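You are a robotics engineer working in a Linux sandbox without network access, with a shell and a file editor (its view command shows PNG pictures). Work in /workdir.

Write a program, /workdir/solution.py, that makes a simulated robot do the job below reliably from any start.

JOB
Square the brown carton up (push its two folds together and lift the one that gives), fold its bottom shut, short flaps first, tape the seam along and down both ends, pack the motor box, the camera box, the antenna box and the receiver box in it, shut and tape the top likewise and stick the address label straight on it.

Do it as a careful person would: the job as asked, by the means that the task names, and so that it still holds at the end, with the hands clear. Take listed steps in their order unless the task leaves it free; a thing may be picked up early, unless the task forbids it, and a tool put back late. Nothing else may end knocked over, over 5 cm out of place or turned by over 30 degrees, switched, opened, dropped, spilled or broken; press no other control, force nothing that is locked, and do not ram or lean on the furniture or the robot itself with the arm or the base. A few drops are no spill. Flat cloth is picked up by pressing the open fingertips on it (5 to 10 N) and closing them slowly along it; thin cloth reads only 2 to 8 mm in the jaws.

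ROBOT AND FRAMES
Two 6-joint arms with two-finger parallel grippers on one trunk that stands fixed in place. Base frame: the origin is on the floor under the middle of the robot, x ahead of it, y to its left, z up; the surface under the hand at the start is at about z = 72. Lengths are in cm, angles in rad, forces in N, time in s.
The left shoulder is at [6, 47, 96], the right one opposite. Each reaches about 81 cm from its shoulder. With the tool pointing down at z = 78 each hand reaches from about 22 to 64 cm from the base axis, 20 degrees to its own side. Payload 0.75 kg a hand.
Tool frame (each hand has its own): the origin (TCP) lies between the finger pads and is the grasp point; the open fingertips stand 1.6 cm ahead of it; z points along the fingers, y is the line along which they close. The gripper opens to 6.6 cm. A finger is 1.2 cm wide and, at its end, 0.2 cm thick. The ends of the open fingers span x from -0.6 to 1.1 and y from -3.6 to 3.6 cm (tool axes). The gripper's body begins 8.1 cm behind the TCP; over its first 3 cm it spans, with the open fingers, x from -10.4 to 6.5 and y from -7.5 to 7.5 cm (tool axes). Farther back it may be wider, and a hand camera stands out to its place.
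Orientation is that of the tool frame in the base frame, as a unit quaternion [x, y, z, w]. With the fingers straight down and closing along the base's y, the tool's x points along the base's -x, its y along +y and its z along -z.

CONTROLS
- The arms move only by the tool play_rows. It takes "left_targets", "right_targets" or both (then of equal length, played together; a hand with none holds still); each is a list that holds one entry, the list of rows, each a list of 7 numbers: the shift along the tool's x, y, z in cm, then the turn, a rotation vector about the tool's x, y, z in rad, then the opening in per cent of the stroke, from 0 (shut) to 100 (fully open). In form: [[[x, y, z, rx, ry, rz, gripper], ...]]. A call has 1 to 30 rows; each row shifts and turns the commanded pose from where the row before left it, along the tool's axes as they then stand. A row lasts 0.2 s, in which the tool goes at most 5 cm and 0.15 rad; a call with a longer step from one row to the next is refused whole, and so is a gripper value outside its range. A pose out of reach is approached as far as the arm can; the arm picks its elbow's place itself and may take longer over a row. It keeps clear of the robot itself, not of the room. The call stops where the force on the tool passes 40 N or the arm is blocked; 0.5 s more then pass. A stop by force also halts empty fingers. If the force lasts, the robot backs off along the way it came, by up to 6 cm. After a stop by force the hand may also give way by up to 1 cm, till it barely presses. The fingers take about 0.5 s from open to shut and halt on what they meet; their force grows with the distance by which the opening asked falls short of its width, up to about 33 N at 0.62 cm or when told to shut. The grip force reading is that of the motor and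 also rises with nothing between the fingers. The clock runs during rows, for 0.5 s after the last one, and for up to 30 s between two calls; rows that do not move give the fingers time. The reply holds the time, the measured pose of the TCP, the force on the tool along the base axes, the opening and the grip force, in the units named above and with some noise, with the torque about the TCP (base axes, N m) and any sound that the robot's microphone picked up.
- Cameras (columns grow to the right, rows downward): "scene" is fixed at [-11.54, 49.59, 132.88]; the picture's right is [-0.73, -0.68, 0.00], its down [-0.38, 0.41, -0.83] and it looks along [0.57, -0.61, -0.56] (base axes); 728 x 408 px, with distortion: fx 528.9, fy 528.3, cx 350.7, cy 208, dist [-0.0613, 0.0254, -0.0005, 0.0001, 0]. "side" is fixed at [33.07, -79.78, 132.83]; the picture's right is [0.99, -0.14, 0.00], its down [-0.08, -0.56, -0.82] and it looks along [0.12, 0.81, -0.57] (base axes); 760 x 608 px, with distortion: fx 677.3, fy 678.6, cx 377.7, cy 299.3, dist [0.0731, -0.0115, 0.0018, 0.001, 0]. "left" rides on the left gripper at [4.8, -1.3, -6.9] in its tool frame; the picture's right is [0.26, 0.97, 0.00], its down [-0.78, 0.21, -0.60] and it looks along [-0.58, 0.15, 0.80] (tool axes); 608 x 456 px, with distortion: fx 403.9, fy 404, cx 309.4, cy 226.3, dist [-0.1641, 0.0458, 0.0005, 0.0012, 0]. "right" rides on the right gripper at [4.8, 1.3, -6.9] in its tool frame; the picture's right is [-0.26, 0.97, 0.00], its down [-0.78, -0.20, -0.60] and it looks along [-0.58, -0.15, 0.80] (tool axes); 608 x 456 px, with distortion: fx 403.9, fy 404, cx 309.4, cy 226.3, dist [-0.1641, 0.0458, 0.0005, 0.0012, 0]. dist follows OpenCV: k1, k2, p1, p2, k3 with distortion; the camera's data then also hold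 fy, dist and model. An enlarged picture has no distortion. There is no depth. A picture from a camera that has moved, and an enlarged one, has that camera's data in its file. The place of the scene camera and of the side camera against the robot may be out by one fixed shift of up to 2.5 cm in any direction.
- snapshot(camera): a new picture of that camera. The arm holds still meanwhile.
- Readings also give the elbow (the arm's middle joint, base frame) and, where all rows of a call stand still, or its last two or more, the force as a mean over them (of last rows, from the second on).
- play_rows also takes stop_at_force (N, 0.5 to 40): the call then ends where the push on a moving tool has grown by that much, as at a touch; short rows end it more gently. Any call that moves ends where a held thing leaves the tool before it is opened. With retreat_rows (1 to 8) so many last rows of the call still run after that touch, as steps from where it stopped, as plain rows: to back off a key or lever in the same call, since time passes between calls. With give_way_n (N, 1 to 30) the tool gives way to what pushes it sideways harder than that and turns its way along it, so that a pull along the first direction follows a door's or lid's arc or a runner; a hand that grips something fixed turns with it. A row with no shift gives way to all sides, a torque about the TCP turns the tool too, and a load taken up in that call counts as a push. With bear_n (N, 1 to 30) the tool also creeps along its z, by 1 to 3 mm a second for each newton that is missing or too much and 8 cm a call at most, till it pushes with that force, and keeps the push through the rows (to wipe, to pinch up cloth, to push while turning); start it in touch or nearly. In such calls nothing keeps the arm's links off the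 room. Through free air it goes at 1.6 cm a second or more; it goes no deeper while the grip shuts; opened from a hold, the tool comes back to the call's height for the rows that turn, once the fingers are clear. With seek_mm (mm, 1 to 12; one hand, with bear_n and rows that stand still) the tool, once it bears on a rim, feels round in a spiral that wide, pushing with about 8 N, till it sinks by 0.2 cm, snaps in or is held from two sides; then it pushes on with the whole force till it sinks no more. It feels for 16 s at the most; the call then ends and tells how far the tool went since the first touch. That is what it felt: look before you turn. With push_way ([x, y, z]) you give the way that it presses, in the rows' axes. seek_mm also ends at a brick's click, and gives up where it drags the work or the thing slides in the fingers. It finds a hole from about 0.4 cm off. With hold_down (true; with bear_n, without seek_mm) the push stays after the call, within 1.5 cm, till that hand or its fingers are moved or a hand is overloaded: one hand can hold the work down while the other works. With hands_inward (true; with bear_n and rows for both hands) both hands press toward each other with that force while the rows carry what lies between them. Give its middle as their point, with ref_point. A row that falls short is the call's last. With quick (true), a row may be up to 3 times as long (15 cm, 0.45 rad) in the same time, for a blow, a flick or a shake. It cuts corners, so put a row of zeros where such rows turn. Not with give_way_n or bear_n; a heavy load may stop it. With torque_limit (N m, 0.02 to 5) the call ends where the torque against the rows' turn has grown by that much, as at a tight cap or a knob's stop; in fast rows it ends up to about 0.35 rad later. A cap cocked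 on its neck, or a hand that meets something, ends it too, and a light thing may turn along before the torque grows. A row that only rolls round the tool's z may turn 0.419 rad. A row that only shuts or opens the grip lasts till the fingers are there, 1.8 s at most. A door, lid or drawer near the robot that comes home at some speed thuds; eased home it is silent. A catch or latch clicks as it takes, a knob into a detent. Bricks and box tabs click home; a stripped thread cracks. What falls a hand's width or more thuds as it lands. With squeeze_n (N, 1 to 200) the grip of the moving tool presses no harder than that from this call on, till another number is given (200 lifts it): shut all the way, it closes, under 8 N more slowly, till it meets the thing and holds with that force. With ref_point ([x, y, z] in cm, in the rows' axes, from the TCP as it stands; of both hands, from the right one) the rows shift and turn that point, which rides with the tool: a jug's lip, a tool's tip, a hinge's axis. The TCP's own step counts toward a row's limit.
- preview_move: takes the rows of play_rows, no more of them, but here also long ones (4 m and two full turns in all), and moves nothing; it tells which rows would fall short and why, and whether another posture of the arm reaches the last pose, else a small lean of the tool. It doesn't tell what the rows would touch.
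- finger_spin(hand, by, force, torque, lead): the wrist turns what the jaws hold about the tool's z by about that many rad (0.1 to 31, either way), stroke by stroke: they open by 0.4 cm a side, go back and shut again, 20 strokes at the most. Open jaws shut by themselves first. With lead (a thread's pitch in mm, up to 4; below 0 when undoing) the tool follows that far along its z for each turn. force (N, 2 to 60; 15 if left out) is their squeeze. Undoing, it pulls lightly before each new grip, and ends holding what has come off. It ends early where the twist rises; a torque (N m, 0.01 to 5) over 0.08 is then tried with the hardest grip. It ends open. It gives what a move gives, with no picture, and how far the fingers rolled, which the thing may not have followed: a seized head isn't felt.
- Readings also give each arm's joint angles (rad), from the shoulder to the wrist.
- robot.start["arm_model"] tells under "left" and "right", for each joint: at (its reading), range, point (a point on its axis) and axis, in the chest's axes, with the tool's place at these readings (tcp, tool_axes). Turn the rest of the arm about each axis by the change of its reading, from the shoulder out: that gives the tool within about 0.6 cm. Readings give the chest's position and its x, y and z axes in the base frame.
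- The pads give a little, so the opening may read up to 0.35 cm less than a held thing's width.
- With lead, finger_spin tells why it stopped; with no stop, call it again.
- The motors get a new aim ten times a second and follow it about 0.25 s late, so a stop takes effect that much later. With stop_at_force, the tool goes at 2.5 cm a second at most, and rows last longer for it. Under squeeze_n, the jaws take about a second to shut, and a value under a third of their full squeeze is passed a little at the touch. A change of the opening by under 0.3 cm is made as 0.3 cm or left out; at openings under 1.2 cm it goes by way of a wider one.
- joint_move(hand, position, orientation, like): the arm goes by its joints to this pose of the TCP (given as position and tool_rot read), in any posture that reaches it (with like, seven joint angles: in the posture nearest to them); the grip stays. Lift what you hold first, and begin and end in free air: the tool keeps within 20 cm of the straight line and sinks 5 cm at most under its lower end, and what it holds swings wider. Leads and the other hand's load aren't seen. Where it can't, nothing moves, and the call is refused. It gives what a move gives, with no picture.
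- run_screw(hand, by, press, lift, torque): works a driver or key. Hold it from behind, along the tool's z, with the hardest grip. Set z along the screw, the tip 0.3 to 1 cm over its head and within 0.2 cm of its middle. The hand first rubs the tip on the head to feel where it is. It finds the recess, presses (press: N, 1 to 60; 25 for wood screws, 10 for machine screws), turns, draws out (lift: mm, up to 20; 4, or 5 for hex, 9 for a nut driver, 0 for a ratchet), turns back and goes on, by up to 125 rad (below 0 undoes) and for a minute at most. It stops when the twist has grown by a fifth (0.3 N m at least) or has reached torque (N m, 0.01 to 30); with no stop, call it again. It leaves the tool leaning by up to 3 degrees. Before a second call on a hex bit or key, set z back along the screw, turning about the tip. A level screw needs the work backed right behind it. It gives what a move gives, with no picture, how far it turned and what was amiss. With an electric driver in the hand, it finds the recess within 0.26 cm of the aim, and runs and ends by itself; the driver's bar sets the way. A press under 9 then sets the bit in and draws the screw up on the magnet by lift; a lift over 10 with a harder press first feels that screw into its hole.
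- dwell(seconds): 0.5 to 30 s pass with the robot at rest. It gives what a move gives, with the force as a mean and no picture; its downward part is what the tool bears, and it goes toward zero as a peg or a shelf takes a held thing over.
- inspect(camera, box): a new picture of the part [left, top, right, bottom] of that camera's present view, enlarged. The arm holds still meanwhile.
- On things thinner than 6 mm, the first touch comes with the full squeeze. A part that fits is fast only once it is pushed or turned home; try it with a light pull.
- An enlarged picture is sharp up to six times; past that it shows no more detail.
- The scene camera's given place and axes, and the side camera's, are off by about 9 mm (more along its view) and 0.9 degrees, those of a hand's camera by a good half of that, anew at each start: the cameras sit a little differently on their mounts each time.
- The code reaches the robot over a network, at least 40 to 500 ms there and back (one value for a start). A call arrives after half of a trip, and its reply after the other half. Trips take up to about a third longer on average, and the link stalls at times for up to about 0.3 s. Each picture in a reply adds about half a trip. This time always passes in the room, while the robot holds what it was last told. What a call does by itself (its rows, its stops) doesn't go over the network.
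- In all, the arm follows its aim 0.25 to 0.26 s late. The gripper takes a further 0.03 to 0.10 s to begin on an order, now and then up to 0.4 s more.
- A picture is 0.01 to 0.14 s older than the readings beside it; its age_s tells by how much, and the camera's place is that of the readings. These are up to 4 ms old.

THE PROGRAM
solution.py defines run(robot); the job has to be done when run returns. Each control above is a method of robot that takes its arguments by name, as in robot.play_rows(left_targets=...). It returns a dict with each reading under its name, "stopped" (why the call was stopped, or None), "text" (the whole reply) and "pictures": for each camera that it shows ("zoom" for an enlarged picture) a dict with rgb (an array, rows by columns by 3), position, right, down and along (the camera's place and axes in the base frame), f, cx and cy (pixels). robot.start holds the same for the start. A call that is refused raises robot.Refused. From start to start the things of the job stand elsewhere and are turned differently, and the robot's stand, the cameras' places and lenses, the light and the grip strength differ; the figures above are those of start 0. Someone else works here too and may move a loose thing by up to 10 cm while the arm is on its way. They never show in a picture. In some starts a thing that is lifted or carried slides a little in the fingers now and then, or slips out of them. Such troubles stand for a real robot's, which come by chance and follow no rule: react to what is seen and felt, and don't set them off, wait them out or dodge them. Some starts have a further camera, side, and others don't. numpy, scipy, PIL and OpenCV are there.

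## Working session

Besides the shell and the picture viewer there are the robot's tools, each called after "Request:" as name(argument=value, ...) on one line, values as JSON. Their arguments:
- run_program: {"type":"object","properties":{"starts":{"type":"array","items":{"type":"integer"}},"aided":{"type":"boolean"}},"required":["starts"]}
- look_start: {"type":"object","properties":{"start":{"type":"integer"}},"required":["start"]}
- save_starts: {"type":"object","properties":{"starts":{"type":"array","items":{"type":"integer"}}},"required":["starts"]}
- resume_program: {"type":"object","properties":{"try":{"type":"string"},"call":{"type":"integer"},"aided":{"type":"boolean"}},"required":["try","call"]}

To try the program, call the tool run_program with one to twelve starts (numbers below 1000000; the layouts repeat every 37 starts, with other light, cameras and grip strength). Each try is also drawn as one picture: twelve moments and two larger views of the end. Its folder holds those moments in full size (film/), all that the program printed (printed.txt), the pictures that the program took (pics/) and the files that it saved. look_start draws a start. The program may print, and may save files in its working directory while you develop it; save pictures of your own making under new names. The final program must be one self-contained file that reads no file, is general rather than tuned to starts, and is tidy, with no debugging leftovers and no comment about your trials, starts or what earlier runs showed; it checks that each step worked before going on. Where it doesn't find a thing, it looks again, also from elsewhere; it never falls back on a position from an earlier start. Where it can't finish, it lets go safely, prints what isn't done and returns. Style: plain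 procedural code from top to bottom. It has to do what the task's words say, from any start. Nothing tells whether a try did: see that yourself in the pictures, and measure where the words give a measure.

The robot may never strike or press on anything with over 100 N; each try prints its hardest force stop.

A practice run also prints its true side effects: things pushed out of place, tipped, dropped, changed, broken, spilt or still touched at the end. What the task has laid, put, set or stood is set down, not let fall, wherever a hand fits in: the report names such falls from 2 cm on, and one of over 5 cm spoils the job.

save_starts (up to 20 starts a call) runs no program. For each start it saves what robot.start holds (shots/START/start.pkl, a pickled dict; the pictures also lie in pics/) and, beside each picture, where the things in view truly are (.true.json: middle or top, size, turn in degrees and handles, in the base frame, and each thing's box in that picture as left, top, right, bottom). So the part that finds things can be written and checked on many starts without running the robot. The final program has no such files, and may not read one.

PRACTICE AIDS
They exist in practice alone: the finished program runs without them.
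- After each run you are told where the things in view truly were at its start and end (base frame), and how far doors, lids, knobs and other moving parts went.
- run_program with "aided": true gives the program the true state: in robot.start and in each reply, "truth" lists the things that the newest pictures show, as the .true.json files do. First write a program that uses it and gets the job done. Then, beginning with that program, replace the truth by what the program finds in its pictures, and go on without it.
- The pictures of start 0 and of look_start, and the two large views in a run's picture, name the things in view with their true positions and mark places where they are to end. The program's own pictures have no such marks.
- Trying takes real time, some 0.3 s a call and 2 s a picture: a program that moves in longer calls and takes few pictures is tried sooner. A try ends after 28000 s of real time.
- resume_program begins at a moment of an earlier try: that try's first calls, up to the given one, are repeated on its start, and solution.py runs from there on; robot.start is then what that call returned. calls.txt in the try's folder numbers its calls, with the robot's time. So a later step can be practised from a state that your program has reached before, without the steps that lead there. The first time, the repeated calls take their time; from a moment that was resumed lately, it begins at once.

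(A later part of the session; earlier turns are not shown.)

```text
 turn_over1@384 stand_up>roll_carton: the hands have no room to roll the carton 
 turn_over1@391 stand_up>roll_carton: the hands have no room to roll the carton

start 15: the program ran to its end; ended at 1519 s after 831 calls; force stops 0; side effects: none; picture: runs/127_start15/film.png
truly, at the start (base frame, cm): brown carton middle [35.8, 0.8, 72.2], turned -95.0 degrees; motor box middle [36.9, 27.8, 74.0], turned 86.0 degrees; brown carton inside top [31.4, 1.2, 79.8], turned -95.0 degrees; camera box middle [30.9, 19.1, 73.8], turned 2.0 degrees; antenna box middle [40.5, 18.8, 73.4], turned -23.0 degrees; receiver box middle [58.2, 4.4, 73.2], turned 113.0 degrees; address label middle [54.5, 17.0, 79.5], turned -81.0 degrees; brown carton back wall middle [34.5, -14.1, 73.1], turned to 178.0 degrees (shut 90.0, open 0.0); brown carton back bottom flap middle [25.7, -13.3, 73.1], turned to 0.0 degrees (shut 90.0, open 0.0); brown carton right wall middle [34.2, -17.6, 72.4], turned to 2.0 degrees (shut 90.0, open 0.0); brown carton back top flap middle [43.4, -14.8, 73.1], turned to 0.0 degrees (shut 90.0, open 0.0); brown carton left wall middle [36.1, 4.3, 72.8], turned to 2.0 degrees (shut 90.0, open 0.0); brown carton right bottom flap middle [25.8, -16.9, 72.4], turned to -0.0 degrees (shut 90.0, open 0.0); brown carton front bottom flap middle [27.0, 1.6, 72.2], turned to 0.0 degrees (shut 90.0, open 0.0); brown carton left bottom flap middle [27.7, 5.1, 72.8], turned to 0.0 degrees (shut 90.0, open 0.0); brown carton right top flap middle [42.7, -18.3, 72.4], turned to -0.0 degrees (shut 90.0, open 0.0)
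truly, at the end (base frame, cm): brown carton middle [48.1, -8.4, 77.2], turned -91.0 degrees; motor box middle [44.2, -5.9, 74.6], turned 178.0 degrees; brown carton inside top [40.4, -8.2, 72.8], turned -91.0 degrees; camera box middle [36.9, -6.3, 74.4], turned -92.0 degrees; antenna box middle [43.8, -13.7, 74.1], turned 90.0 degrees; receiver box middle [37.4, -13.3, 73.9], turned 88.0 degrees; address label middle [37.0, -7.9, 82.5], turned 176.0 degrees; brown carton right top flap middle [40.3, -15.5, 81.9], turned to 90.6 degrees (shut 90.0, open 0.0); red tape gun middle [47.4, -42.7, 74.9], turned -14.0 degrees; brown carton right wall middle [40.1, -19.4, 77.2], turned to 90.5 degrees (shut 90.0, open 0.0); brown carton back top flap middle [36.5, -8.0, 82.3], turned to 90.4 degrees (shut 90.0, open 0.0); brown carton front top flap middle [44.3, -8.3, 82.3], turned to 90.3 degrees (shut 90.0, open 0.0); brown carton right bottom flap middle [40.3, -15.5, 72.5], turned to 89.7 degrees (shut 90.0, open 0.0); brown carton back wall middle [32.7, -7.9, 77.2], turned to 89.5 degrees (shut 90.0, open 0.0)
truly, parts that move: brown carton back wall turns from 90 (shut) to 0 (open) degrees: 178 at the start, 45 to 178 on the way, 89.5 at the end; brown carton back bottom flap turns from 90 (shut) to 0 (open) degrees: 0 at the start, 0 to 90.5 on the way, 90 at the end; brown carton right wall turns from 90 (shut) to 0 (open) degrees: 2 at the start, 2 to 135 on the way, 90.5 at the end; brown carton back top flap turns from 90 (shut) to 0 (open) degrees: 0 at the start, -69.3 to 90.5 on the way, 90.4 at the end; brown carton left wall turns from 90 (shut) to 0 (open) degrees: 2 at the start, 2 to 135 on the way, 90.5 at the end; brown carton right bottom flap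 turns from 90 (shut) to 0 (open) degrees: -0 at the start, -0 to 172 on the way, 89.7 at the end; brown carton front bottom flap turns from 90 (shut) to 0 (open) degrees: 0 at the start, 0 to 90.6 on the way, 90 at the end; brown carton left bottom flap turns from 90 (shut) to 0 (open) degrees: 0 at the start, 0 to 172 on the way, 89.7 at the end
END travel1 t 1518.7 calls 831 real 1636 
 tape_half1@229 take_gun>move>play: stopped in row 8 (right hand): the held thing left the tool; 
 slow@799

start 0: the program ran to its end; ended at 1164 s after 654 calls; force stops 0; side effects: ct receiver is still touched; picture: runs/127_start0/film.png
truly, at the start (base frame, cm): brown carton middle [44.3, -10.8, 72.2], turned -108.0 degrees; motor box middle [37.4, 23.9, 74.0], turned 157.0 degrees; brown carton inside top [40.1, -9.4, 79.8], turned -108.0 degrees; camera box middle [31.3, 6.9, 73.8], turned 117.0 degrees; antenna box middle [46.6, 22.0, 73.4], turned -79.0 degrees; receiver box middle [41.0, 9.2, 73.2], turned 88.0 degrees; address label middle [56.1, 13.2, 79.5], turned -66.0 degrees; label feeder middle [59.6, 14.8, 75.7], turned -66.0 degrees; brown carton left bottom flap middle [37.3, -4.9, 72.8], turned to 0.0 degrees (shut 90.0, open 0.0); brown carton back bottom flap middle [31.3, -22.4, 73.1], turned to 0.0 degrees (shut 90.0, open 0.0); brown carton front bottom flap middle [35.9, -8.1, 72.2], turned to 0.0 degrees (shut 90.0, open 0.0); brown carton back wall middle [39.8, -25.1, 73.1], turned to 178.0 degrees (shut 90.0, open 0.0); brown carton right bottom flap middle [30.6, -25.8, 72.4], turned to -0.0 degrees (shut 90.0, open 0.0); brown carton left wall middle [45.4, -7.5, 72.8], turned to 2.0 degrees (shut 90.0, open 0.0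); brown carton right wall middle [38.7, -28.4, 72.4], turned to 2.0 degrees (shut 90.0, open 0.0); brown carton back top flap middle [48.2, -27.8, 73.1], turned to 0.0 degrees (shut 90.0, open 0.0)
truly, at the end (base frame, cm): brown carton middle [25.9, -15.5, 77.2], turned 113.0 degrees; motor box middle [28.9, -15.2, 74.4], turned -155.0 degrees; brown carton inside top [32.9, -12.5, 72.8], turned 113.0 degrees; camera box middle [35.1, -11.7, 74.2], turned 118.0 degrees; antenna box middle [25.7, -8.7, 74.1], turned 113.0 degrees; receiver box middle [4.4, 4.5, 84.5], turned 0.0 degrees; address label middle [56.1, 13.2, 79.5], turned -66.0 degrees; brown carton right top flap middle [28.5, -2.1, 85.7], turned to 1.2 degrees (shut 90.0, open 0.0); brown carton left top flap middle [35.8, -19.5, 83.7], turned to 63.0 degrees (shut 90.0, open 0.0); brown carton left wall middle [37.3, -22.6, 77.2], turned to 88.4 degrees (shut 90.0, open 0.0); brown carton front top flap middle [24.4, -16.1, 85.8], turned to -24.1 degrees (shut 90.0, open 0.0); brown carton right wall middle [28.4, -2.0, 77.2], turned to 88.4 degrees (shut 90.0, open 0.0); brown carton back top flap middle [41.8, -8.2, 85.5], turned to -33.7 degrees (shut 90.0, open 0.0); brown carton left bottom flap middle [35.7, -19.1, 72.6], turned to 90.5 degrees (shut 90.0, open 0.0); brown carton right bottom flap middle [30.0, -5.5, 72.6], turned to 89.9 degrees (shut 90.0, open 0.0); brown carton back wall middle [39.8, -9.1, 77.2], turned to 91.6 degrees (shut 90.0, open 0.0)
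truly, parts that move: brown carton left bottom flap turns from 90 (shut) to 0 (open) degrees: 0 at the start, 0 to 172 on the way, 90.5 at the end; brown carton back bottom flap turns from 90 (shut) to 0 (open) degrees: 0 at the start, -1.5 to 90.8 on the way, 90 at the end; brown carton front bottom flap turns from 90 (shut) to 0 (open) degrees: 0 at the start, -1.4 to 90.7 on the way, 90.3 at the end; brown carton back wall turns from 90 (shut) to 0 (open) degrees: 178 at the start, 45 to 178 on the way, 91.6 at the end; brown carton right bottom flap turns from 90 (shut) to 0 (open) degrees: -0 at the start, -0 to 172 on the way, 89.9 at the end; brown carton left wall turns from 90 (shut) to 0 (open) degrees: 2 at the start, 2 to 135 on the way, 88.4 at the end; brown carton right wall turns from 90 (shut) to 0 (open) degrees: 2 at the start, 2 to 135 on the way, 88.4 at the end; brown carton back top flap turns from 90 (shut) to 0 (open) degrees: 0 at the start, -70.4 to 2 on the way, -33.7 at the end
END pack_box4 t 1163.9 calls 654 real 1144 
 tape_half2@288 take_gun>move>play: stopped in row 8 (right hand): the held thing left the tool; 
 tape_half2@308 take_gun>move>play: stopped in row 7 (right hand): the held thing left the tool; 
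 turn_over1@389 roll_carton>check_clamp: the hands do not hold the carton 
 pack_box4@566 : something is in the way of the receiver box 
 pack_box4@596 : something is in the way of the receiver box 
 pack_box4@641 centre_carton>twist_carton>move: the left hand fell short of its way

start 11: the program ran to its end; ended at 739 s after 386 calls; force stops 1, the hardest at 45 N; side effects: ct motor is still touched; ct camera is still touched; ct antenna is still touched; ct receiver is still touched; picture: runs/127_start11/film.png
truly, at the start (base frame, cm): brown carton middle [40.4, -14.9, 72.2], turned -78.0 degrees; motor box middle [29.4, 2.7, 74.0], turned 117.0 degrees; brown carton inside top [36.0, -15.8, 79.8], turned -78.0 degrees; camera box middle [43.8, 14.9, 73.8], turned -172.0 degrees; antenna box middle [42.1, 7.1, 73.4], turned 12.0 degrees; receiver box middle [40.8, 0.7, 73.2], turned 2.0 degrees; address label middle [55.0, 7.9, 79.5], turned -91.0 degrees; brown carton back bottom flap middle [34.8, -31.4, 73.1], turned to 0.0 degrees (shut 90.0, open 0.0); brown carton back wall middle [43.5, -29.6, 73.1], turned to 178.0 degrees (shut 90.0, open 0.0); brown carton right bottom flap middle [35.9, -34.8, 72.4], turned to -0.0 degrees (shut 90.0, open 0.0); brown carton front bottom flap middle [31.7, -16.7, 72.2], turned to 0.0 degrees (shut 90.0, open 0.0); brown carton right wall middle [44.2, -33.0, 72.4], turned to 2.0 degrees (shut 90.0, open 0.0); brown carton left bottom flap middle [31.4, -13.2, 72.8], turned to 0.0 degrees (shut 90.0, open 0.0); brown carton left wall middle [39.7, -11.5, 72.8], turned to 2.0 degrees (shut 90.0, open 0.0); brown carton back top flap middle [52.2, -27.7, 73.1], turned to 0.0 degrees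 (shut 90.0, open 0.0); brown carton right top flap middle [52.5, -31.2, 72.4], turned to -0.0 degrees (shut 90.0, open 0.0)
truly, at the end (base frame, cm): brown carton middle [38.4, -13.6, 72.2], turned 61.0 degrees; motor box middle [3.5, -4.7, 85.3], turned 90.0 degrees; brown carton inside top [42.3, -15.7, 79.8], turned 61.0 degrees; camera box middle [3.9, 4.6, 85.1], turned 180.0 degrees; antenna box middle [13.8, 4.6, 84.7], turned 1.0 degrees; receiver box middle [13.4, -4.7, 84.5], turned 0.0 degrees; address label middle [55.0, 7.9, 79.5], turned -91.0 degrees; brown carton left wall middle [33.1, -23.1, 79.9], turned to 88.2 degrees (shut 90.0, open 0.0); brown carton back wall middle [38.6, -13.2, 87.5], turned to 91.8 degrees (shut 90.0, open 0.0); brown carton left bottom flap middle [38.8, -22.0, 79.7], turned to 93.0 degrees (shut 90.0, open 0.0); brown carton left top flap middle [25.6, -19.0, 79.9], turned to 0.0 degrees (shut 90.0, open 0.0); brown carton back bottom flap middle [43.0, -15.6, 83.7], turned to 90.4 degrees (shut 90.0, open 0.0); brown carton back top flap middle [30.8, -8.9, 87.4], turned to 1.6 degrees (shut 90.0, open 0.0); brown carton right top flap middle [36.5, 0.5, 79.8], turned to -0.0 degrees (shut 90.0, open 0.0); brown carton front bottom flap middle [42.8, -16.0, 76.0], turned to 90.4 degrees (shut 90.0, open 0.0); brown carton right wall middle [43.9, -3.6, 79.9], turned to 88.2 degrees (shut 90.0, open 0.0)
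truly, parts that move: brown carton back bottom flap turns from 90 (shut) to 0 (open) degrees: 0 at the start, -1.3 to 90.6 on the way, 90.4 at the end; brown carton back wall turns from 90 (shut) to 0 (open) degrees: 178 at the start, 45 to 178 on the way, 91.8 at the end; brown carton right bottom flap turns from 90 (shut) to 0 (open) degrees: -0 at the start, -0 to 172 on the way, 93.4 at the end; brown carton front bottom flap turns from 90 (shut) to 0 (open) degrees: 0 at the start, -1.5 to 90.5 on the way, 90.4 at the end; brown carton right wall turns from 90 (shut) to 0 (open) degrees: 2 at the start, 2 to 135 on the way, 88.2 at the end; brown carton left bottom flap turns from 90 (shut) to 0 (open) degrees: 0 at the start, 0 to 172 on the way, 93 at the end; brown carton left wall turns from 90 (shut) to 0 (open) degrees: 2 at the start, 2 to 135 on the way, 88.2 at the end; brown carton back top flap turns from 90 (shut) to 0 (open) degrees: 0 at the start, -4.5 to 3.8 on the way, 1.6 at the end
END turn_over1 t 739.3 calls 386 real 845 
 park_box2@43 take_box: the motor box is no longer where it was 
 turn_over1@360 roll_carton>move>play: stopped in row 5 (right hand): the force on the tool passed  
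 turn_over1@368 stand_up>roll_carton: the hands have no room to roll the carton 
 turn_over1@375 stand_up>roll_carton: the hands have no room to roll the carton 
 turn_over1@382 stand_up>roll_carton: the hands have no room to roll the carton

start 13: the program ran to its end; ended at 540 s after 238 calls; force stops 0; side effects: ct motor is still touched; ct camera is still touched; ct antenna is still touched; ct receiver is still touched; picture: runs/127_start13/film.png
truly, at the start (base frame, cm): brown carton middle [38.0, -11.2, 72.2], turned -99.0 degrees; motor box middle [28.7, 18.3, 74.0], turned 4.0 degrees; brown carton inside top [33.6, -10.5, 79.8], turned -99.0 degrees; camera box middle [30.1, 6.7, 73.8], turned -94.0 degrees; antenna box middle [41.7, 20.6, 73.4], turned 79.0 degrees; receiver box middle [38.6, 7.9, 73.2], turned 145.0 degrees; address label middle [49.5, 16.0, 79.5], turned -81.0 degrees; brown carton left bottom flap middle [30.1, -6.4, 72.8], turned to 0.0 degrees (shut 90.0, open 0.0); brown carton front bottom flap middle [29.2, -9.8, 72.2], turned to 0.0 degrees (shut 90.0, open 0.0); brown carton left wall middle [38.5, -7.8, 72.8], turned to 2.0 degrees (shut 90.0, open 0.0); label feeder middle [53.3, 16.6, 75.7], turned -81.0 degrees; brown carton back bottom flap middle [26.8, -24.6, 73.1], turned to 0.0 degrees (shut 90.0, open 0.0); brown carton back wall middle [35.6, -26.0, 73.1], turned to 178.0 degrees (shut 90.0, open 0.0); brown carton left top flap middle [46.9, -9.1, 72.8], turned to 0.0 degrees (shut 90.0, open 0.0); brown carton front top flap middle [46.7, -12.6, 72.2], turned to 0.0 degrees (shut 90.0, open 0.0); brown carton right bottom flap middle [26.7, -28.2, 72.4], turned to -0.0 degrees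 (shut 90.0, open 0.0)
truly, at the end (base frame, cm): brown carton middle [38.4, -3.6, 72.2], turned -97.0 degrees; motor box middle [13.9, 4.5, 85.3], turned 0.0 degrees; brown carton inside top [34.0, -3.0, 79.8], turned -97.0 degrees; camera box middle [3.9, -5.0, 85.1], turned -180.0 degrees; antenna box middle [14.1, -5.3, 84.7], turned 10.0 degrees; receiver box middle [3.7, 4.5, 84.5], turned 180.0 degrees; address label middle [49.5, 16.0, 79.5], turned -81.0 degrees; brown carton back bottom flap middle [28.6, -10.1, 85.4], turned to 0.0 degrees (shut 90.0, open 0.0)
truly, parts that move: brown carton left bottom flap turns from 90 (shut) to 0 (open) degrees: 0 at the start, 0 to 0.1 on the way, 0.1 at the end; brown carton front bottom flap turns from 90 (shut) to 0 (open) degrees: 0 at the start, 0 to 1.1 on the way, 1.1 at the end; brown carton left wall turns from 90 (shut) to 0 (open) degrees: 2 at the start, 2 to 135 on the way, 59 at the end; brown carton back bottom flap turns from 90 (shut) to 0 (open) degrees: 0 at the start, 0 to 0 on the way, 0 at the end; brown carton back wall turns from 90 (shut) to 0 (open) degrees: 178 at the start, 45 to 178 on the way, 121 at the end; brown carton left top flap turns from 90 (shut) to 0 (open) degrees: 0 at the start, 0 to 0 on the way, 0 at the end; brown carton front top flap turns from 90 (shut) to 0 (open) degrees: 0 at the start, 0 to 0.1 on the way, 0.1 at the end; brown carton right bottom flap turns from 90 (shut) to 0 (open) degrees: -0 at the start, -0 to -0 on the way, -0 at the end
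END stand_up1 t 539.5 calls 238 real 581 
 stand_up1@195 roll_carton>check_clamp: the hands do not hold the carton 
 stand_up1@208 locate: the carton is not to be seen 
 stand_up1@221 locate: the carton is not to be seen 
 stand_up1@234 locate: the carton is not to be seen

start 14: the program ran to its end; ended at 1611 s after 759 calls; force stops 0; side effects: none; picture: runs/127_start14/film.png
truly, at the start (base frame, cm): brown carton middle [36.4, -13.9, 72.2], turned -98.0 degrees; motor box middle [29.5, 13.0, 74.0], turned 132.0 degrees; brown carton inside top [32.0, -13.3, 79.8], turned -98.0 degrees; camera box middle [42.1, 15.5, 73.8], turned 46.0 degrees; antenna box middle [37.9, 3.9, 73.4], turned -167.0 degrees; receiver box middle [53.8, -0.4, 73.2], turned -163.0 degrees; address label middle [53.2, 16.1, 79.5], turned -100.0 degrees; label feeder middle [57.0, 15.4, 75.7], turned -100.0 degrees; brown carton back wall middle [34.3, -28.7, 73.1], turned to 178.0 degrees (shut 90.0, open 0.0); brown carton left wall middle [36.9, -10.4, 72.8], turned to 2.0 degrees (shut 90.0, open 0.0); brown carton back top flap middle [43.1, -30.0, 73.1], turned to 0.0 degrees (shut 90.0, open 0.0); brown carton front top flap middle [45.2, -15.1, 72.2], turned to 0.0 degrees (shut 90.0, open 0.0); brown carton left top flap middle [45.3, -11.6, 72.8], turned to 0.0 degrees (shut 90.0, open 0.0); brown carton back bottom flap middle [25.5, -27.5, 73.1], turned to 0.0 degrees (shut 90.0, open 0.0); brown carton front bottom flap middle [27.6, -12.7, 72.2], turned to 0.0 degrees (shut 90.0, open 0.0); brown carton right wall middle [33.8, -32.2, 72.4], turned to 2.0 degrees (shut 90.0, open 0.0)
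truly, at the end (base frame, cm): brown carton middle [46.4, -8.1, 77.2], turned -93.0 degrees; motor box middle [42.9, -6.0, 74.6], turned -5.0 degrees; brown carton inside top [38.7, -7.7, 72.8], turned -93.0 degrees; camera box middle [35.7, -6.0, 74.4], turned 86.0 degrees; antenna box middle [42.1, -13.6, 74.1], turned -95.0 degrees; receiver box middle [36.0, -12.3, 73.9], turned 87.0 degrees; address label middle [35.3, -7.1, 82.5], turned 178.0 degrees; brown carton right top flap middle [38.3, -15.2, 81.7], turned to 93.2 degrees (shut 90.0, open 0.0); red tape gun middle [47.0, -46.4, 74.9], turned 16.0 degrees; brown carton right wall middle [38.1, -19.0, 77.2], turned to 89.3 degrees (shut 90.0, open 0.0); brown carton back top flap middle [34.8, -7.7, 82.3], turned to 90.5 degrees (shut 90.0, open 0.0); brown carton front top flap middle [42.6, -7.9, 82.3], turned to 90.5 degrees (shut 90.0, open 0.0); brown carton right bottom flap middle [38.3, -15.2, 72.5], turned to 89.7 degrees (shut 90.0, open 0.0); brown carton back wall middle [31.0, -7.5, 77.2], turned to 90.7 degrees (shut 90.0, open 0.0); label feeder middle [57.0, 15.4, 75.7], turned -100.0 degrees
truly, parts that move: brown carton back wall turns from 90 (shut) to 0 (open) degrees: 178 at the start, 45 to 178 on the way, 90.7 at the end; brown carton left wall turns from 90 (shut) to 0 (open) degrees: 2 at the start, 2 to 135 on the way, 89.3 at the end; brown carton back top flap turns from 90 (shut) to 0 (open) degrees: 0 at the start, -69.3 to 90.6 on the way, 90.5 at the end; brown carton front top flap turns from 90 (shut) to 0 (open) degrees: 0 at the start, -63 to 90.7 on the way, 90.5 at the end; brown carton left top flap turns from 90 (shut) to 0 (open) degrees: 0 at the start, 0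 to 172 on the way, 96.6 at the end; brown carton back bottom flap turns from 90 (shut) to 0 (open) degrees: 0 at the start, 0 to 90.8 on the way, 90 at the end; brown carton front bottom flap turns from 90 (shut) to 0 (open) degrees: 0 at the start, 0 to 90.8 on the way, 90 at the end; brown carton right wall turns from 90 (shut) to 0 (open) degrees: 2 at the start, 2 to 135 on the way, 89.3 at the end
END travel1 t 1610.7 calls 759 real 1388

start 16: the program ran to its end; ended at 1604 s after 814 calls; force stops 1, the hardest at 49 N; side effects: none; picture: runs/127_start16/film.png
truly, at the start (base frame, cm): brown carton middle [43.8, -24.2, 72.2], turned -79.0 degrees; motor box middle [37.4, 1.5, 74.0], turned -75.0 degrees; brown carton inside top [39.4, -25.1, 79.8], turned -79.0 degrees; camera box middle [53.7, 7.8, 73.8], turned -105.0 degrees; antenna box middle [61.2, -8.7, 73.4], turned -129.0 degrees; receiver box middle [48.0, -2.7, 73.2], turned 61.0 degrees; address label middle [61.9, 6.7, 79.5], turned -86.0 degrees; brown carton front bottom flap middle [35.1, -26.0, 72.2], turned to 0.0 degrees (shut 90.0, open 0.0); brown carton left bottom flap middle [34.8, -22.4, 72.8], turned to 0.0 degrees (shut 90.0, open 0.0); brown carton left wall middle [43.1, -20.8, 72.8], turned to 2.0 degrees (shut 90.0, open 0.0); brown carton back bottom flap middle [38.0, -40.7, 73.1], turned to 0.0 degrees (shut 90.0, open 0.0); brown carton back wall middle [46.7, -38.9, 73.1], turned to 178.0 degrees (shut 90.0, open 0.0); brown carton right bottom flap middle [39.1, -44.0, 72.4], turned to -0.0 degrees (shut 90.0, open 0.0); brown carton right wall middle [47.4, -42.4, 72.4], turned to 2.0 degrees (shut 90.0, open 0.0); brown carton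 front top flap middle [52.5, -22.4, 72.2], turned to 0.0 degrees (shut 90.0, open 0.0); brown carton left top flap middle [51.4, -19.1, 72.8], turned to 0.0 degrees (shut 90.0, open 0.0)
truly, at the end (base frame, cm): brown carton middle [46.9, -14.2, 77.2], turned -91.0 degrees; motor box middle [42.7, -12.6, 74.5], turned 87.0 degrees; brown carton inside top [39.2, -14.0, 72.8], turned -91.0 degrees; camera box middle [35.2, -11.6, 74.4], turned 85.0 degrees; antenna box middle [42.2, -20.2, 74.1], turned 87.0 degrees; receiver box middle [36.3, -19.1, 73.9], turned -91.0 degrees; address label middle [35.4, -13.8, 82.5], turned 178.0 degrees; brown carton right top flap middle [39.1, -21.5, 81.8], turned to 91.4 degrees (shut 90.0, open 0.0); brown carton right wall middle [39.0, -25.3, 77.2], turned to 89.3 degrees (shut 90.0, open 0.0); brown carton back top flap middle [35.4, -14.1, 82.3], turned to 90.4 degrees (shut 90.0, open 0.0); brown carton front top flap middle [43.1, -14.1, 82.3], turned to 90.4 degrees (shut 90.0, open 0.0); brown carton right bottom flap middle [39.1, -21.5, 72.5], turned to 89.7 degrees (shut 90.0, open 0.0); brown carton back wall middle [31.6, -14.0, 77.2], turned to 90.7 degrees (shut 90.0, open 0.0); brown carton left top flap middle [39.4, -6.7, 81.6], turned to 94.1 degrees (shut 90.0, open 0.0); red tape gun middle [55.1, -54.6, 74.9], turned 5.0 degrees; brown carton back bottom flap middle [35.4, -14.1, 72.2], turned to 90.0 degrees (shut 90.0, open 0.0)
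truly, parts that move: brown carton front bottom flap turns from 90 (shut) to 0 (open) degrees: 0 at the start, -0.7 to 90.6 on the way, 90 at the end; brown carton left bottom flap turns from 90 (shut) to 0 (open) degrees: 0 at the start, 0 to 172 on the way, 89.7 at the end; brown carton left wall turns from 90 (shut) to 0 (open) degrees: 2 at the start, 2 to 135 on the way, 89.3 at the end; brown carton back bottom flap turns from 90 (shut) to 0 (open) degrees: 0 at the start, -0.5 to 90.8 on the way, 90 at the end; brown carton back wall turns from 90 (shut) to 0 (open) degrees: 178 at the start, 45 to 178 on the way, 90.7 at the end; brown carton right bottom flap turns from 90 (shut) to 0 (open) degrees: -0 at the start, -0 to 172 on the way, 89.7 at the end; brown carton right wall turns from 90 (shut) to 0 (open) degrees: 2 at the start, 2 to 135 on the way, 89.3 at the end; brown carton front top flap turns from 90 (shut) to 0 (open) degrees: 0 at the start, -65.7 to 90.6 on the way, 90.4 at the end
END travel1 t 1604.3 calls 814 real 1446 
 park_box3@69 take_box>check_hold: the left hand does not hold the motor box 
 turn_over1@395 roll_carton>move>play: stopped in row 5 (right hand): the force on the tool passed
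```

```bash
cd /workdir; for s in 20 13; do awk '/CHECKPOINT stand_up1/{f=1} /CHECKPOINT fold_flaps1/{f=0} f' runs/127_start$s/log.txt | cut -c1-170 | head -16; echo; done; for s in 21 33 11 16 0; do awk '/CHECKPOINT turn_over1/{f=1} /CHECKPOINT pack_box1/{f=0} f' runs/127_start$s/log.txt | cut -c1-170 | head -12; echo; done
```

```text
CHECKPOINT stand_up1 call 137 t=298.8 real=342
     303.7 carton  x 39.3 y -11.4 yaw -91.6 S28 err [-0.   0.4 -0.1] yaw -0.6 q=0.96 cpu 0.3
     345.0 carton  x 39.7 y -11.2 yaw -92.6 S90 err [-0.1  0.6 -0. ] yaw 0.4 q=0.96 cpu 0.2
   ways {'left': (12, 35, 0), 'right': (12, 7, 0)} [2.2199999999999998, 2.5]
   span 22.48463315403618
   span 20.785357091370333
TROUBLE 370.6 call 163 stand_up:1437 > roll_carton:1412 > check_clamp:1372 the hands do not hold the carton
   at t=370.6 l p=[35.6 -4.9 86.6] p-aim=[-2.16 -1.66  0.74] lag=[-47   8   9   0   1   0] F=[-7.  5.  8.] w=0.0
   at t=370.6 r p=[ 36.8 -25.6  85.8] p-aim=[-1.    1.14 -0.  ] lag=[-36  -1 -10  -4  -4   1] F=[-6.  1.  7.] w=6.58
stand up: the hands do not hold the carton
     384.8 carton NOT FOUND x 37.0 y -15.0 yaw -90.0 err [ 2.6 -9.8 12.5] yaw 9.0 q=0.56 cpu 2.2
     384.8 carton NOT FOUND x 37.0 y -15.0 yaw -90.0 err [-5.  -9.8 -0. ] yaw 9.0 q=0.73 cpu 1.2
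   lying []
     393.7 carton NOT FOUND x 37.0 y -15.0 yaw -90.0 err [ 2.6 -9.8 12.5] yaw 9.0 q=0.55 cpu 2.0
     393.7 carton NOT FOUND x 37.0 y -15.0 yaw -90.0 err [-5.  -9.8 -0. ] yaw 9.0 q=0.71 cpu 1.7
   lying []

CHECKPOINT stand_up1 call 168 t=348.8 real=392
     353.6 carton  x 40.1 y -13.2 yaw -92.0 S28 err [-0.  -0.2 -0.1] yaw -1.0 q=0.96 cpu 0.3
     394.1 carton  x 40.2 y -12.9 yaw -90.5 S89 err [-0.2  0.1 -0. ] yaw 0.5 q=0.96 cpu 0.3
   ways {'left': (-45, 7, 0), 'right': (12, 22, -35)} [2.272, 2.0]
   span 22.738750999861033
   span 20.64132937890836
TROUBLE 422.3 call 195 stand_up:1437 > roll_carton:1412 > check_clamp:1372 the hands do not hold the carton
   at t=422.3 l p=[35.9 -4.7 86.1] p-aim=[-1.87 -1.5   0.25] lag=[-41   1  13   6   9   1] F=[-7.  6.  7.] w=0.0
   at t=422.3 r p=[ 36.4 -25.4  86.3] p-aim=[-1.36  1.41  0.43] lag=[-31  18  -5  40   5  -7] F=[-3. -3.  8.] w=6.58
stand up: the hands do not hold the carton
     436.0 carton NOT FOUND x 37.0 y -15.0 yaw -90.0 err [  6.2 -11.4  12.5] yaw 7.0 q=0.68 cpu 1.7
     436.0 carton NOT FOUND x 37.0 y -15.0 yaw -90.0 err [ -1.4 -11.4  -0. ] yaw 7.0 q=0.76 cpu 1.6
   lying []
     445.6 carton NOT FOUND x 37.0 y -15.0 yaw -90.0 err [  6.2 -11.4  12.5] yaw 7.0 q=0.53 cpu 1.0
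     445.6 carton NOT FOUND x 37.0 y -15.0 yaw -90.0 err [ -1.4 -11.4  -0. ] yaw 7.0 q=0.70 cpu 1.1
   lying []

CHECKPOINT turn_over1 call 397 t=711.9 real=804
     716.2 carton  x 40.8 y -10.2 yaw -94.8 err [0.1 0.6 0.1] yaw 0.2 q=0.91 cpu 0.3
   tw eased plan 90.0 true-plan -1.0 hands-aim -0.9 span -0.4 mid err [ 0.1 -0.  -0.2] mid [ 39.1 -10.   87.5] true [ 54.6 -10.7  84.6]
     736.9 carton  x 39.1 y -9.9 yaw -89.9 err [-0.2  0.7  0.1] yaw 1.1 q=0.93 cpu 0.2
   ways {'left': (12, 7, 22), 'right': (12, 7, -35)} [2.28, 2.15]
   span 22.818847707828226
      765.8 STOP stopped in row 4 (right hand): the force on the tool passed its limit at 48 N (the readings are from after the stop); the commanded pose is now the measu
TROUBLE 765.8 call 422 turn_over:1516 > roll_carton:1411 > move:414 > play:2235 > play:376 stopped in row 4 (right hand): the force on the tool passed its limit at 48 N (
   at t=765.8 l p=[38.6 -1.2 88.7] p-aim=[0. 0. 0.] lag=[0 0 0 0 0 0] F=[ 9. -8. -4.] w=0.0
   at t=765.8 r p=[ 39.5 -19.4  87. ] p-aim=[0. 0. 0.] lag=[0 0 0 0 0 0] F=[ 2.  0. -1.] w=6.59
turn over: stopped in row 4 (right hand): the force on the tool passed its limit at 48 N (the readings are from after the stop); the commanded pose is now the measured on
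     776.7 carton  x 35.1 y -9.2 yaw -102.6 err [ 3.9 -0.9  5. ] yaw 0.4 q=0.87 cpu 1.7

CHECKPOINT turn_over1 call 358 t=711.6 real=792
     716.4 carton  x 39.8 y -10.2 yaw -96.2 err [-0.1 -0.5  0.1] yaw -2.2 q=0.86 cpu 1.7
   ways {'left': (12, 7, 22), 'right': (12, 7, -35)} [2.28, 2.15]
   span 22.314925372232217
      746.6 STOP stopped in row 5 (right hand): the force on the tool passed its limit at 40 N (the readings are from after the stop); the commanded pose is now the measu
TROUBLE 746.6 call 369 turn_over:1516 > roll_carton:1411 > move:414 > play:2235 > play:376 stopped in row 5 (right hand): the force on the tool passed its limit at 40 N (
   at t=746.6 l p=[37.8 -1.3 87.7] p-aim=[0. 0. 0.] lag=[0 0 0 0 0 0] F=[ 1. -2. -0.] w=0.0
   at t=746.6 r p=[ 40.6 -18.9  88.1] p-aim=[0. 0. 0.] lag=[0 0 0 0 0 0] F=[ 3.  2. -0.] w=6.56
turn over: stopped in row 5 (right hand): the force on the tool passed its limit at 40 N (the readings are from after the stop); the commanded pose is now the measured on
     758.0 carton  x 39.1 y -12.0 yaw -114.9 err [ 3.9 -2.8  5. ] yaw 0.1 q=0.80 cpu 0.9
     758.0 carton  x 41.9 y -12.5 yaw -114.3 err [-0.2  0.  -0. ] yaw 0.7 q=0.87 cpu 1.2
   lying [(False, np.float32(19366.203)), (True, np.float32(20862.719))]

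CHECKPOINT turn_over1 call 349 t=659.7 real=765
     664.2 carton  x 39.3 y -10.9 yaw -90.8 err [-0.   0.1  0.1] yaw -0.8 q=0.86 cpu 1.6
   ways {'left': (12, 7, 22), 'right': (12, 7, -35)} [2.28, 2.15]
   span 22.557960380598637
      693.2 heard: thud
      694.7 STOP stopped in row 5 (right hand): the force on the tool passed its limit at 45 N (the readings are from after the stop); the commanded pose is now the measu
TROUBLE 694.7 call 360 turn_over:1516 > roll_carton:1411 > move:414 > play:2235 > play:376 stopped in row 5 (right hand): the force on the tool passed its limit at 45 N (
   at t=694.7 l p=[38.2 -2.2 88.2] p-aim=[0. 0. 0.] lag=[0 0 0 0 0 0] F=[ 3. -2. -0.] w=0.0
   at t=694.7 r p=[ 39.3 -20.4  86.6] p-aim=[0. 0. 0.] lag=[0 0 0 0 0 0] F=[ 3.  0. -1.] w=6.56
turn over: stopped in row 5 (right hand): the force on the tool passed its limit at 45 N (the readings are from after the stop); the commanded pose is now the measured on
     705.7 carton  x 35.6 y -12.4 yaw -119.7 err [ 3.9 -2.6  5. ] yaw -0.7 q=0.79 cpu 1.7
     705.7 carton  x 38.5 y -13.2 yaw -118.1 err [ 0.1  0.4 -0. ] yaw 0.9 q=0.87 cpu 1.5

CHECKPOINT turn_over1 call 384 t=756.3 real=812
     760.9 carton  x 39.4 y -10.0 yaw -91.6 err [-0.3 -0.1  0.1] yaw -0.6 q=0.88 cpu 1.5
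   ways {'left': (12, 7, 22), 'right': (12, 7, -35)} [2.28, 2.15]
   span 22.667367390172064
      789.9 heard: thud
      791.5 STOP stopped in row 5 (right hand): the force on the tool passed its limit at 49 N (the readings are from after the stop); the commanded pose is now the measu
TROUBLE 791.5 call 395 turn_over:1516 > roll_carton:1411 > move:414 > play:2235 > play:376 stopped in row 5 (right hand): the force on the tool passed its limit at 49 N (
   at t=791.5 l p=[38.8 -1.4 88.3] p-aim=[0. 0. 0.] lag=[0 0 0 0 0 0] F=[ 6. -5. -3.] w=0.0
   at t=791.5 r p=[ 39.3 -19.3  86.6] p-aim=[0. 0. 0.] lag=[0 0 0 0 0 0] F=[2. 1. 1.] w=6.6
turn over: stopped in row 5 (right hand): the force on the tool passed its limit at 49 N (the readings are from after the stop); the commanded pose is now the measured on
     802.9 carton  x 34.8 y -9.5 yaw -101.8 err [ 4.1 -1.   5. ] yaw 1.2 q=0.84 cpu 2.0
     802.9 carton  x 37.7 y -9.9 yaw -103.6 err [-0.4  0.2 -0. ] yaw -0.6 q=0.88 cpu 0.3

CHECKPOINT turn_over1 call 378 t=702.8 real=770
     707.2 carton  x 38.4 y -10.4 yaw -92.4 err [-0.2  0.5  0.1] yaw 0.6 q=0.90 cpu 0.2
   ways {'left': (12, 7, 22), 'right': (12, 7, -35)} [2.28, 2.15]
   span 22.693754024130506
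      734.7 heard: thud
   span 20.788710603350353
TROUBLE 736.5 call 389 turn_over:1516 > roll_carton:1412 > check_clamp:1372 the hands do not hold the carton
   at t=736.5 l p=[38.7  1.2 79.7] p-aim=[-0.13 -0.6   0.51] lag=[-12   5   4 -18   2   6] F=[-6. 13.  5.] w=0.0
   at t=736.5 r p=[ 38.2 -19.6  80.9] p-aim=[-0.57  2.19  1.73] lag=[-45  19   4 -46 -36 -60] F=[-11.  -7.  24.] w=6.61
turn over: the hands do not hold the carton
     748.0 carton NOT FOUND x 38.0 y -10.0 yaw -90.0 err [ 1.4 -0.7  0. ] yaw 14.0 q=0.75 cpu 1.1
     748.0 carton NOT FOUND x 38.0 y -10.0 yaw -90.0 err [ 9.  -0.7 -5. ] yaw 14.0 q=0.67 cpu 0.9
```

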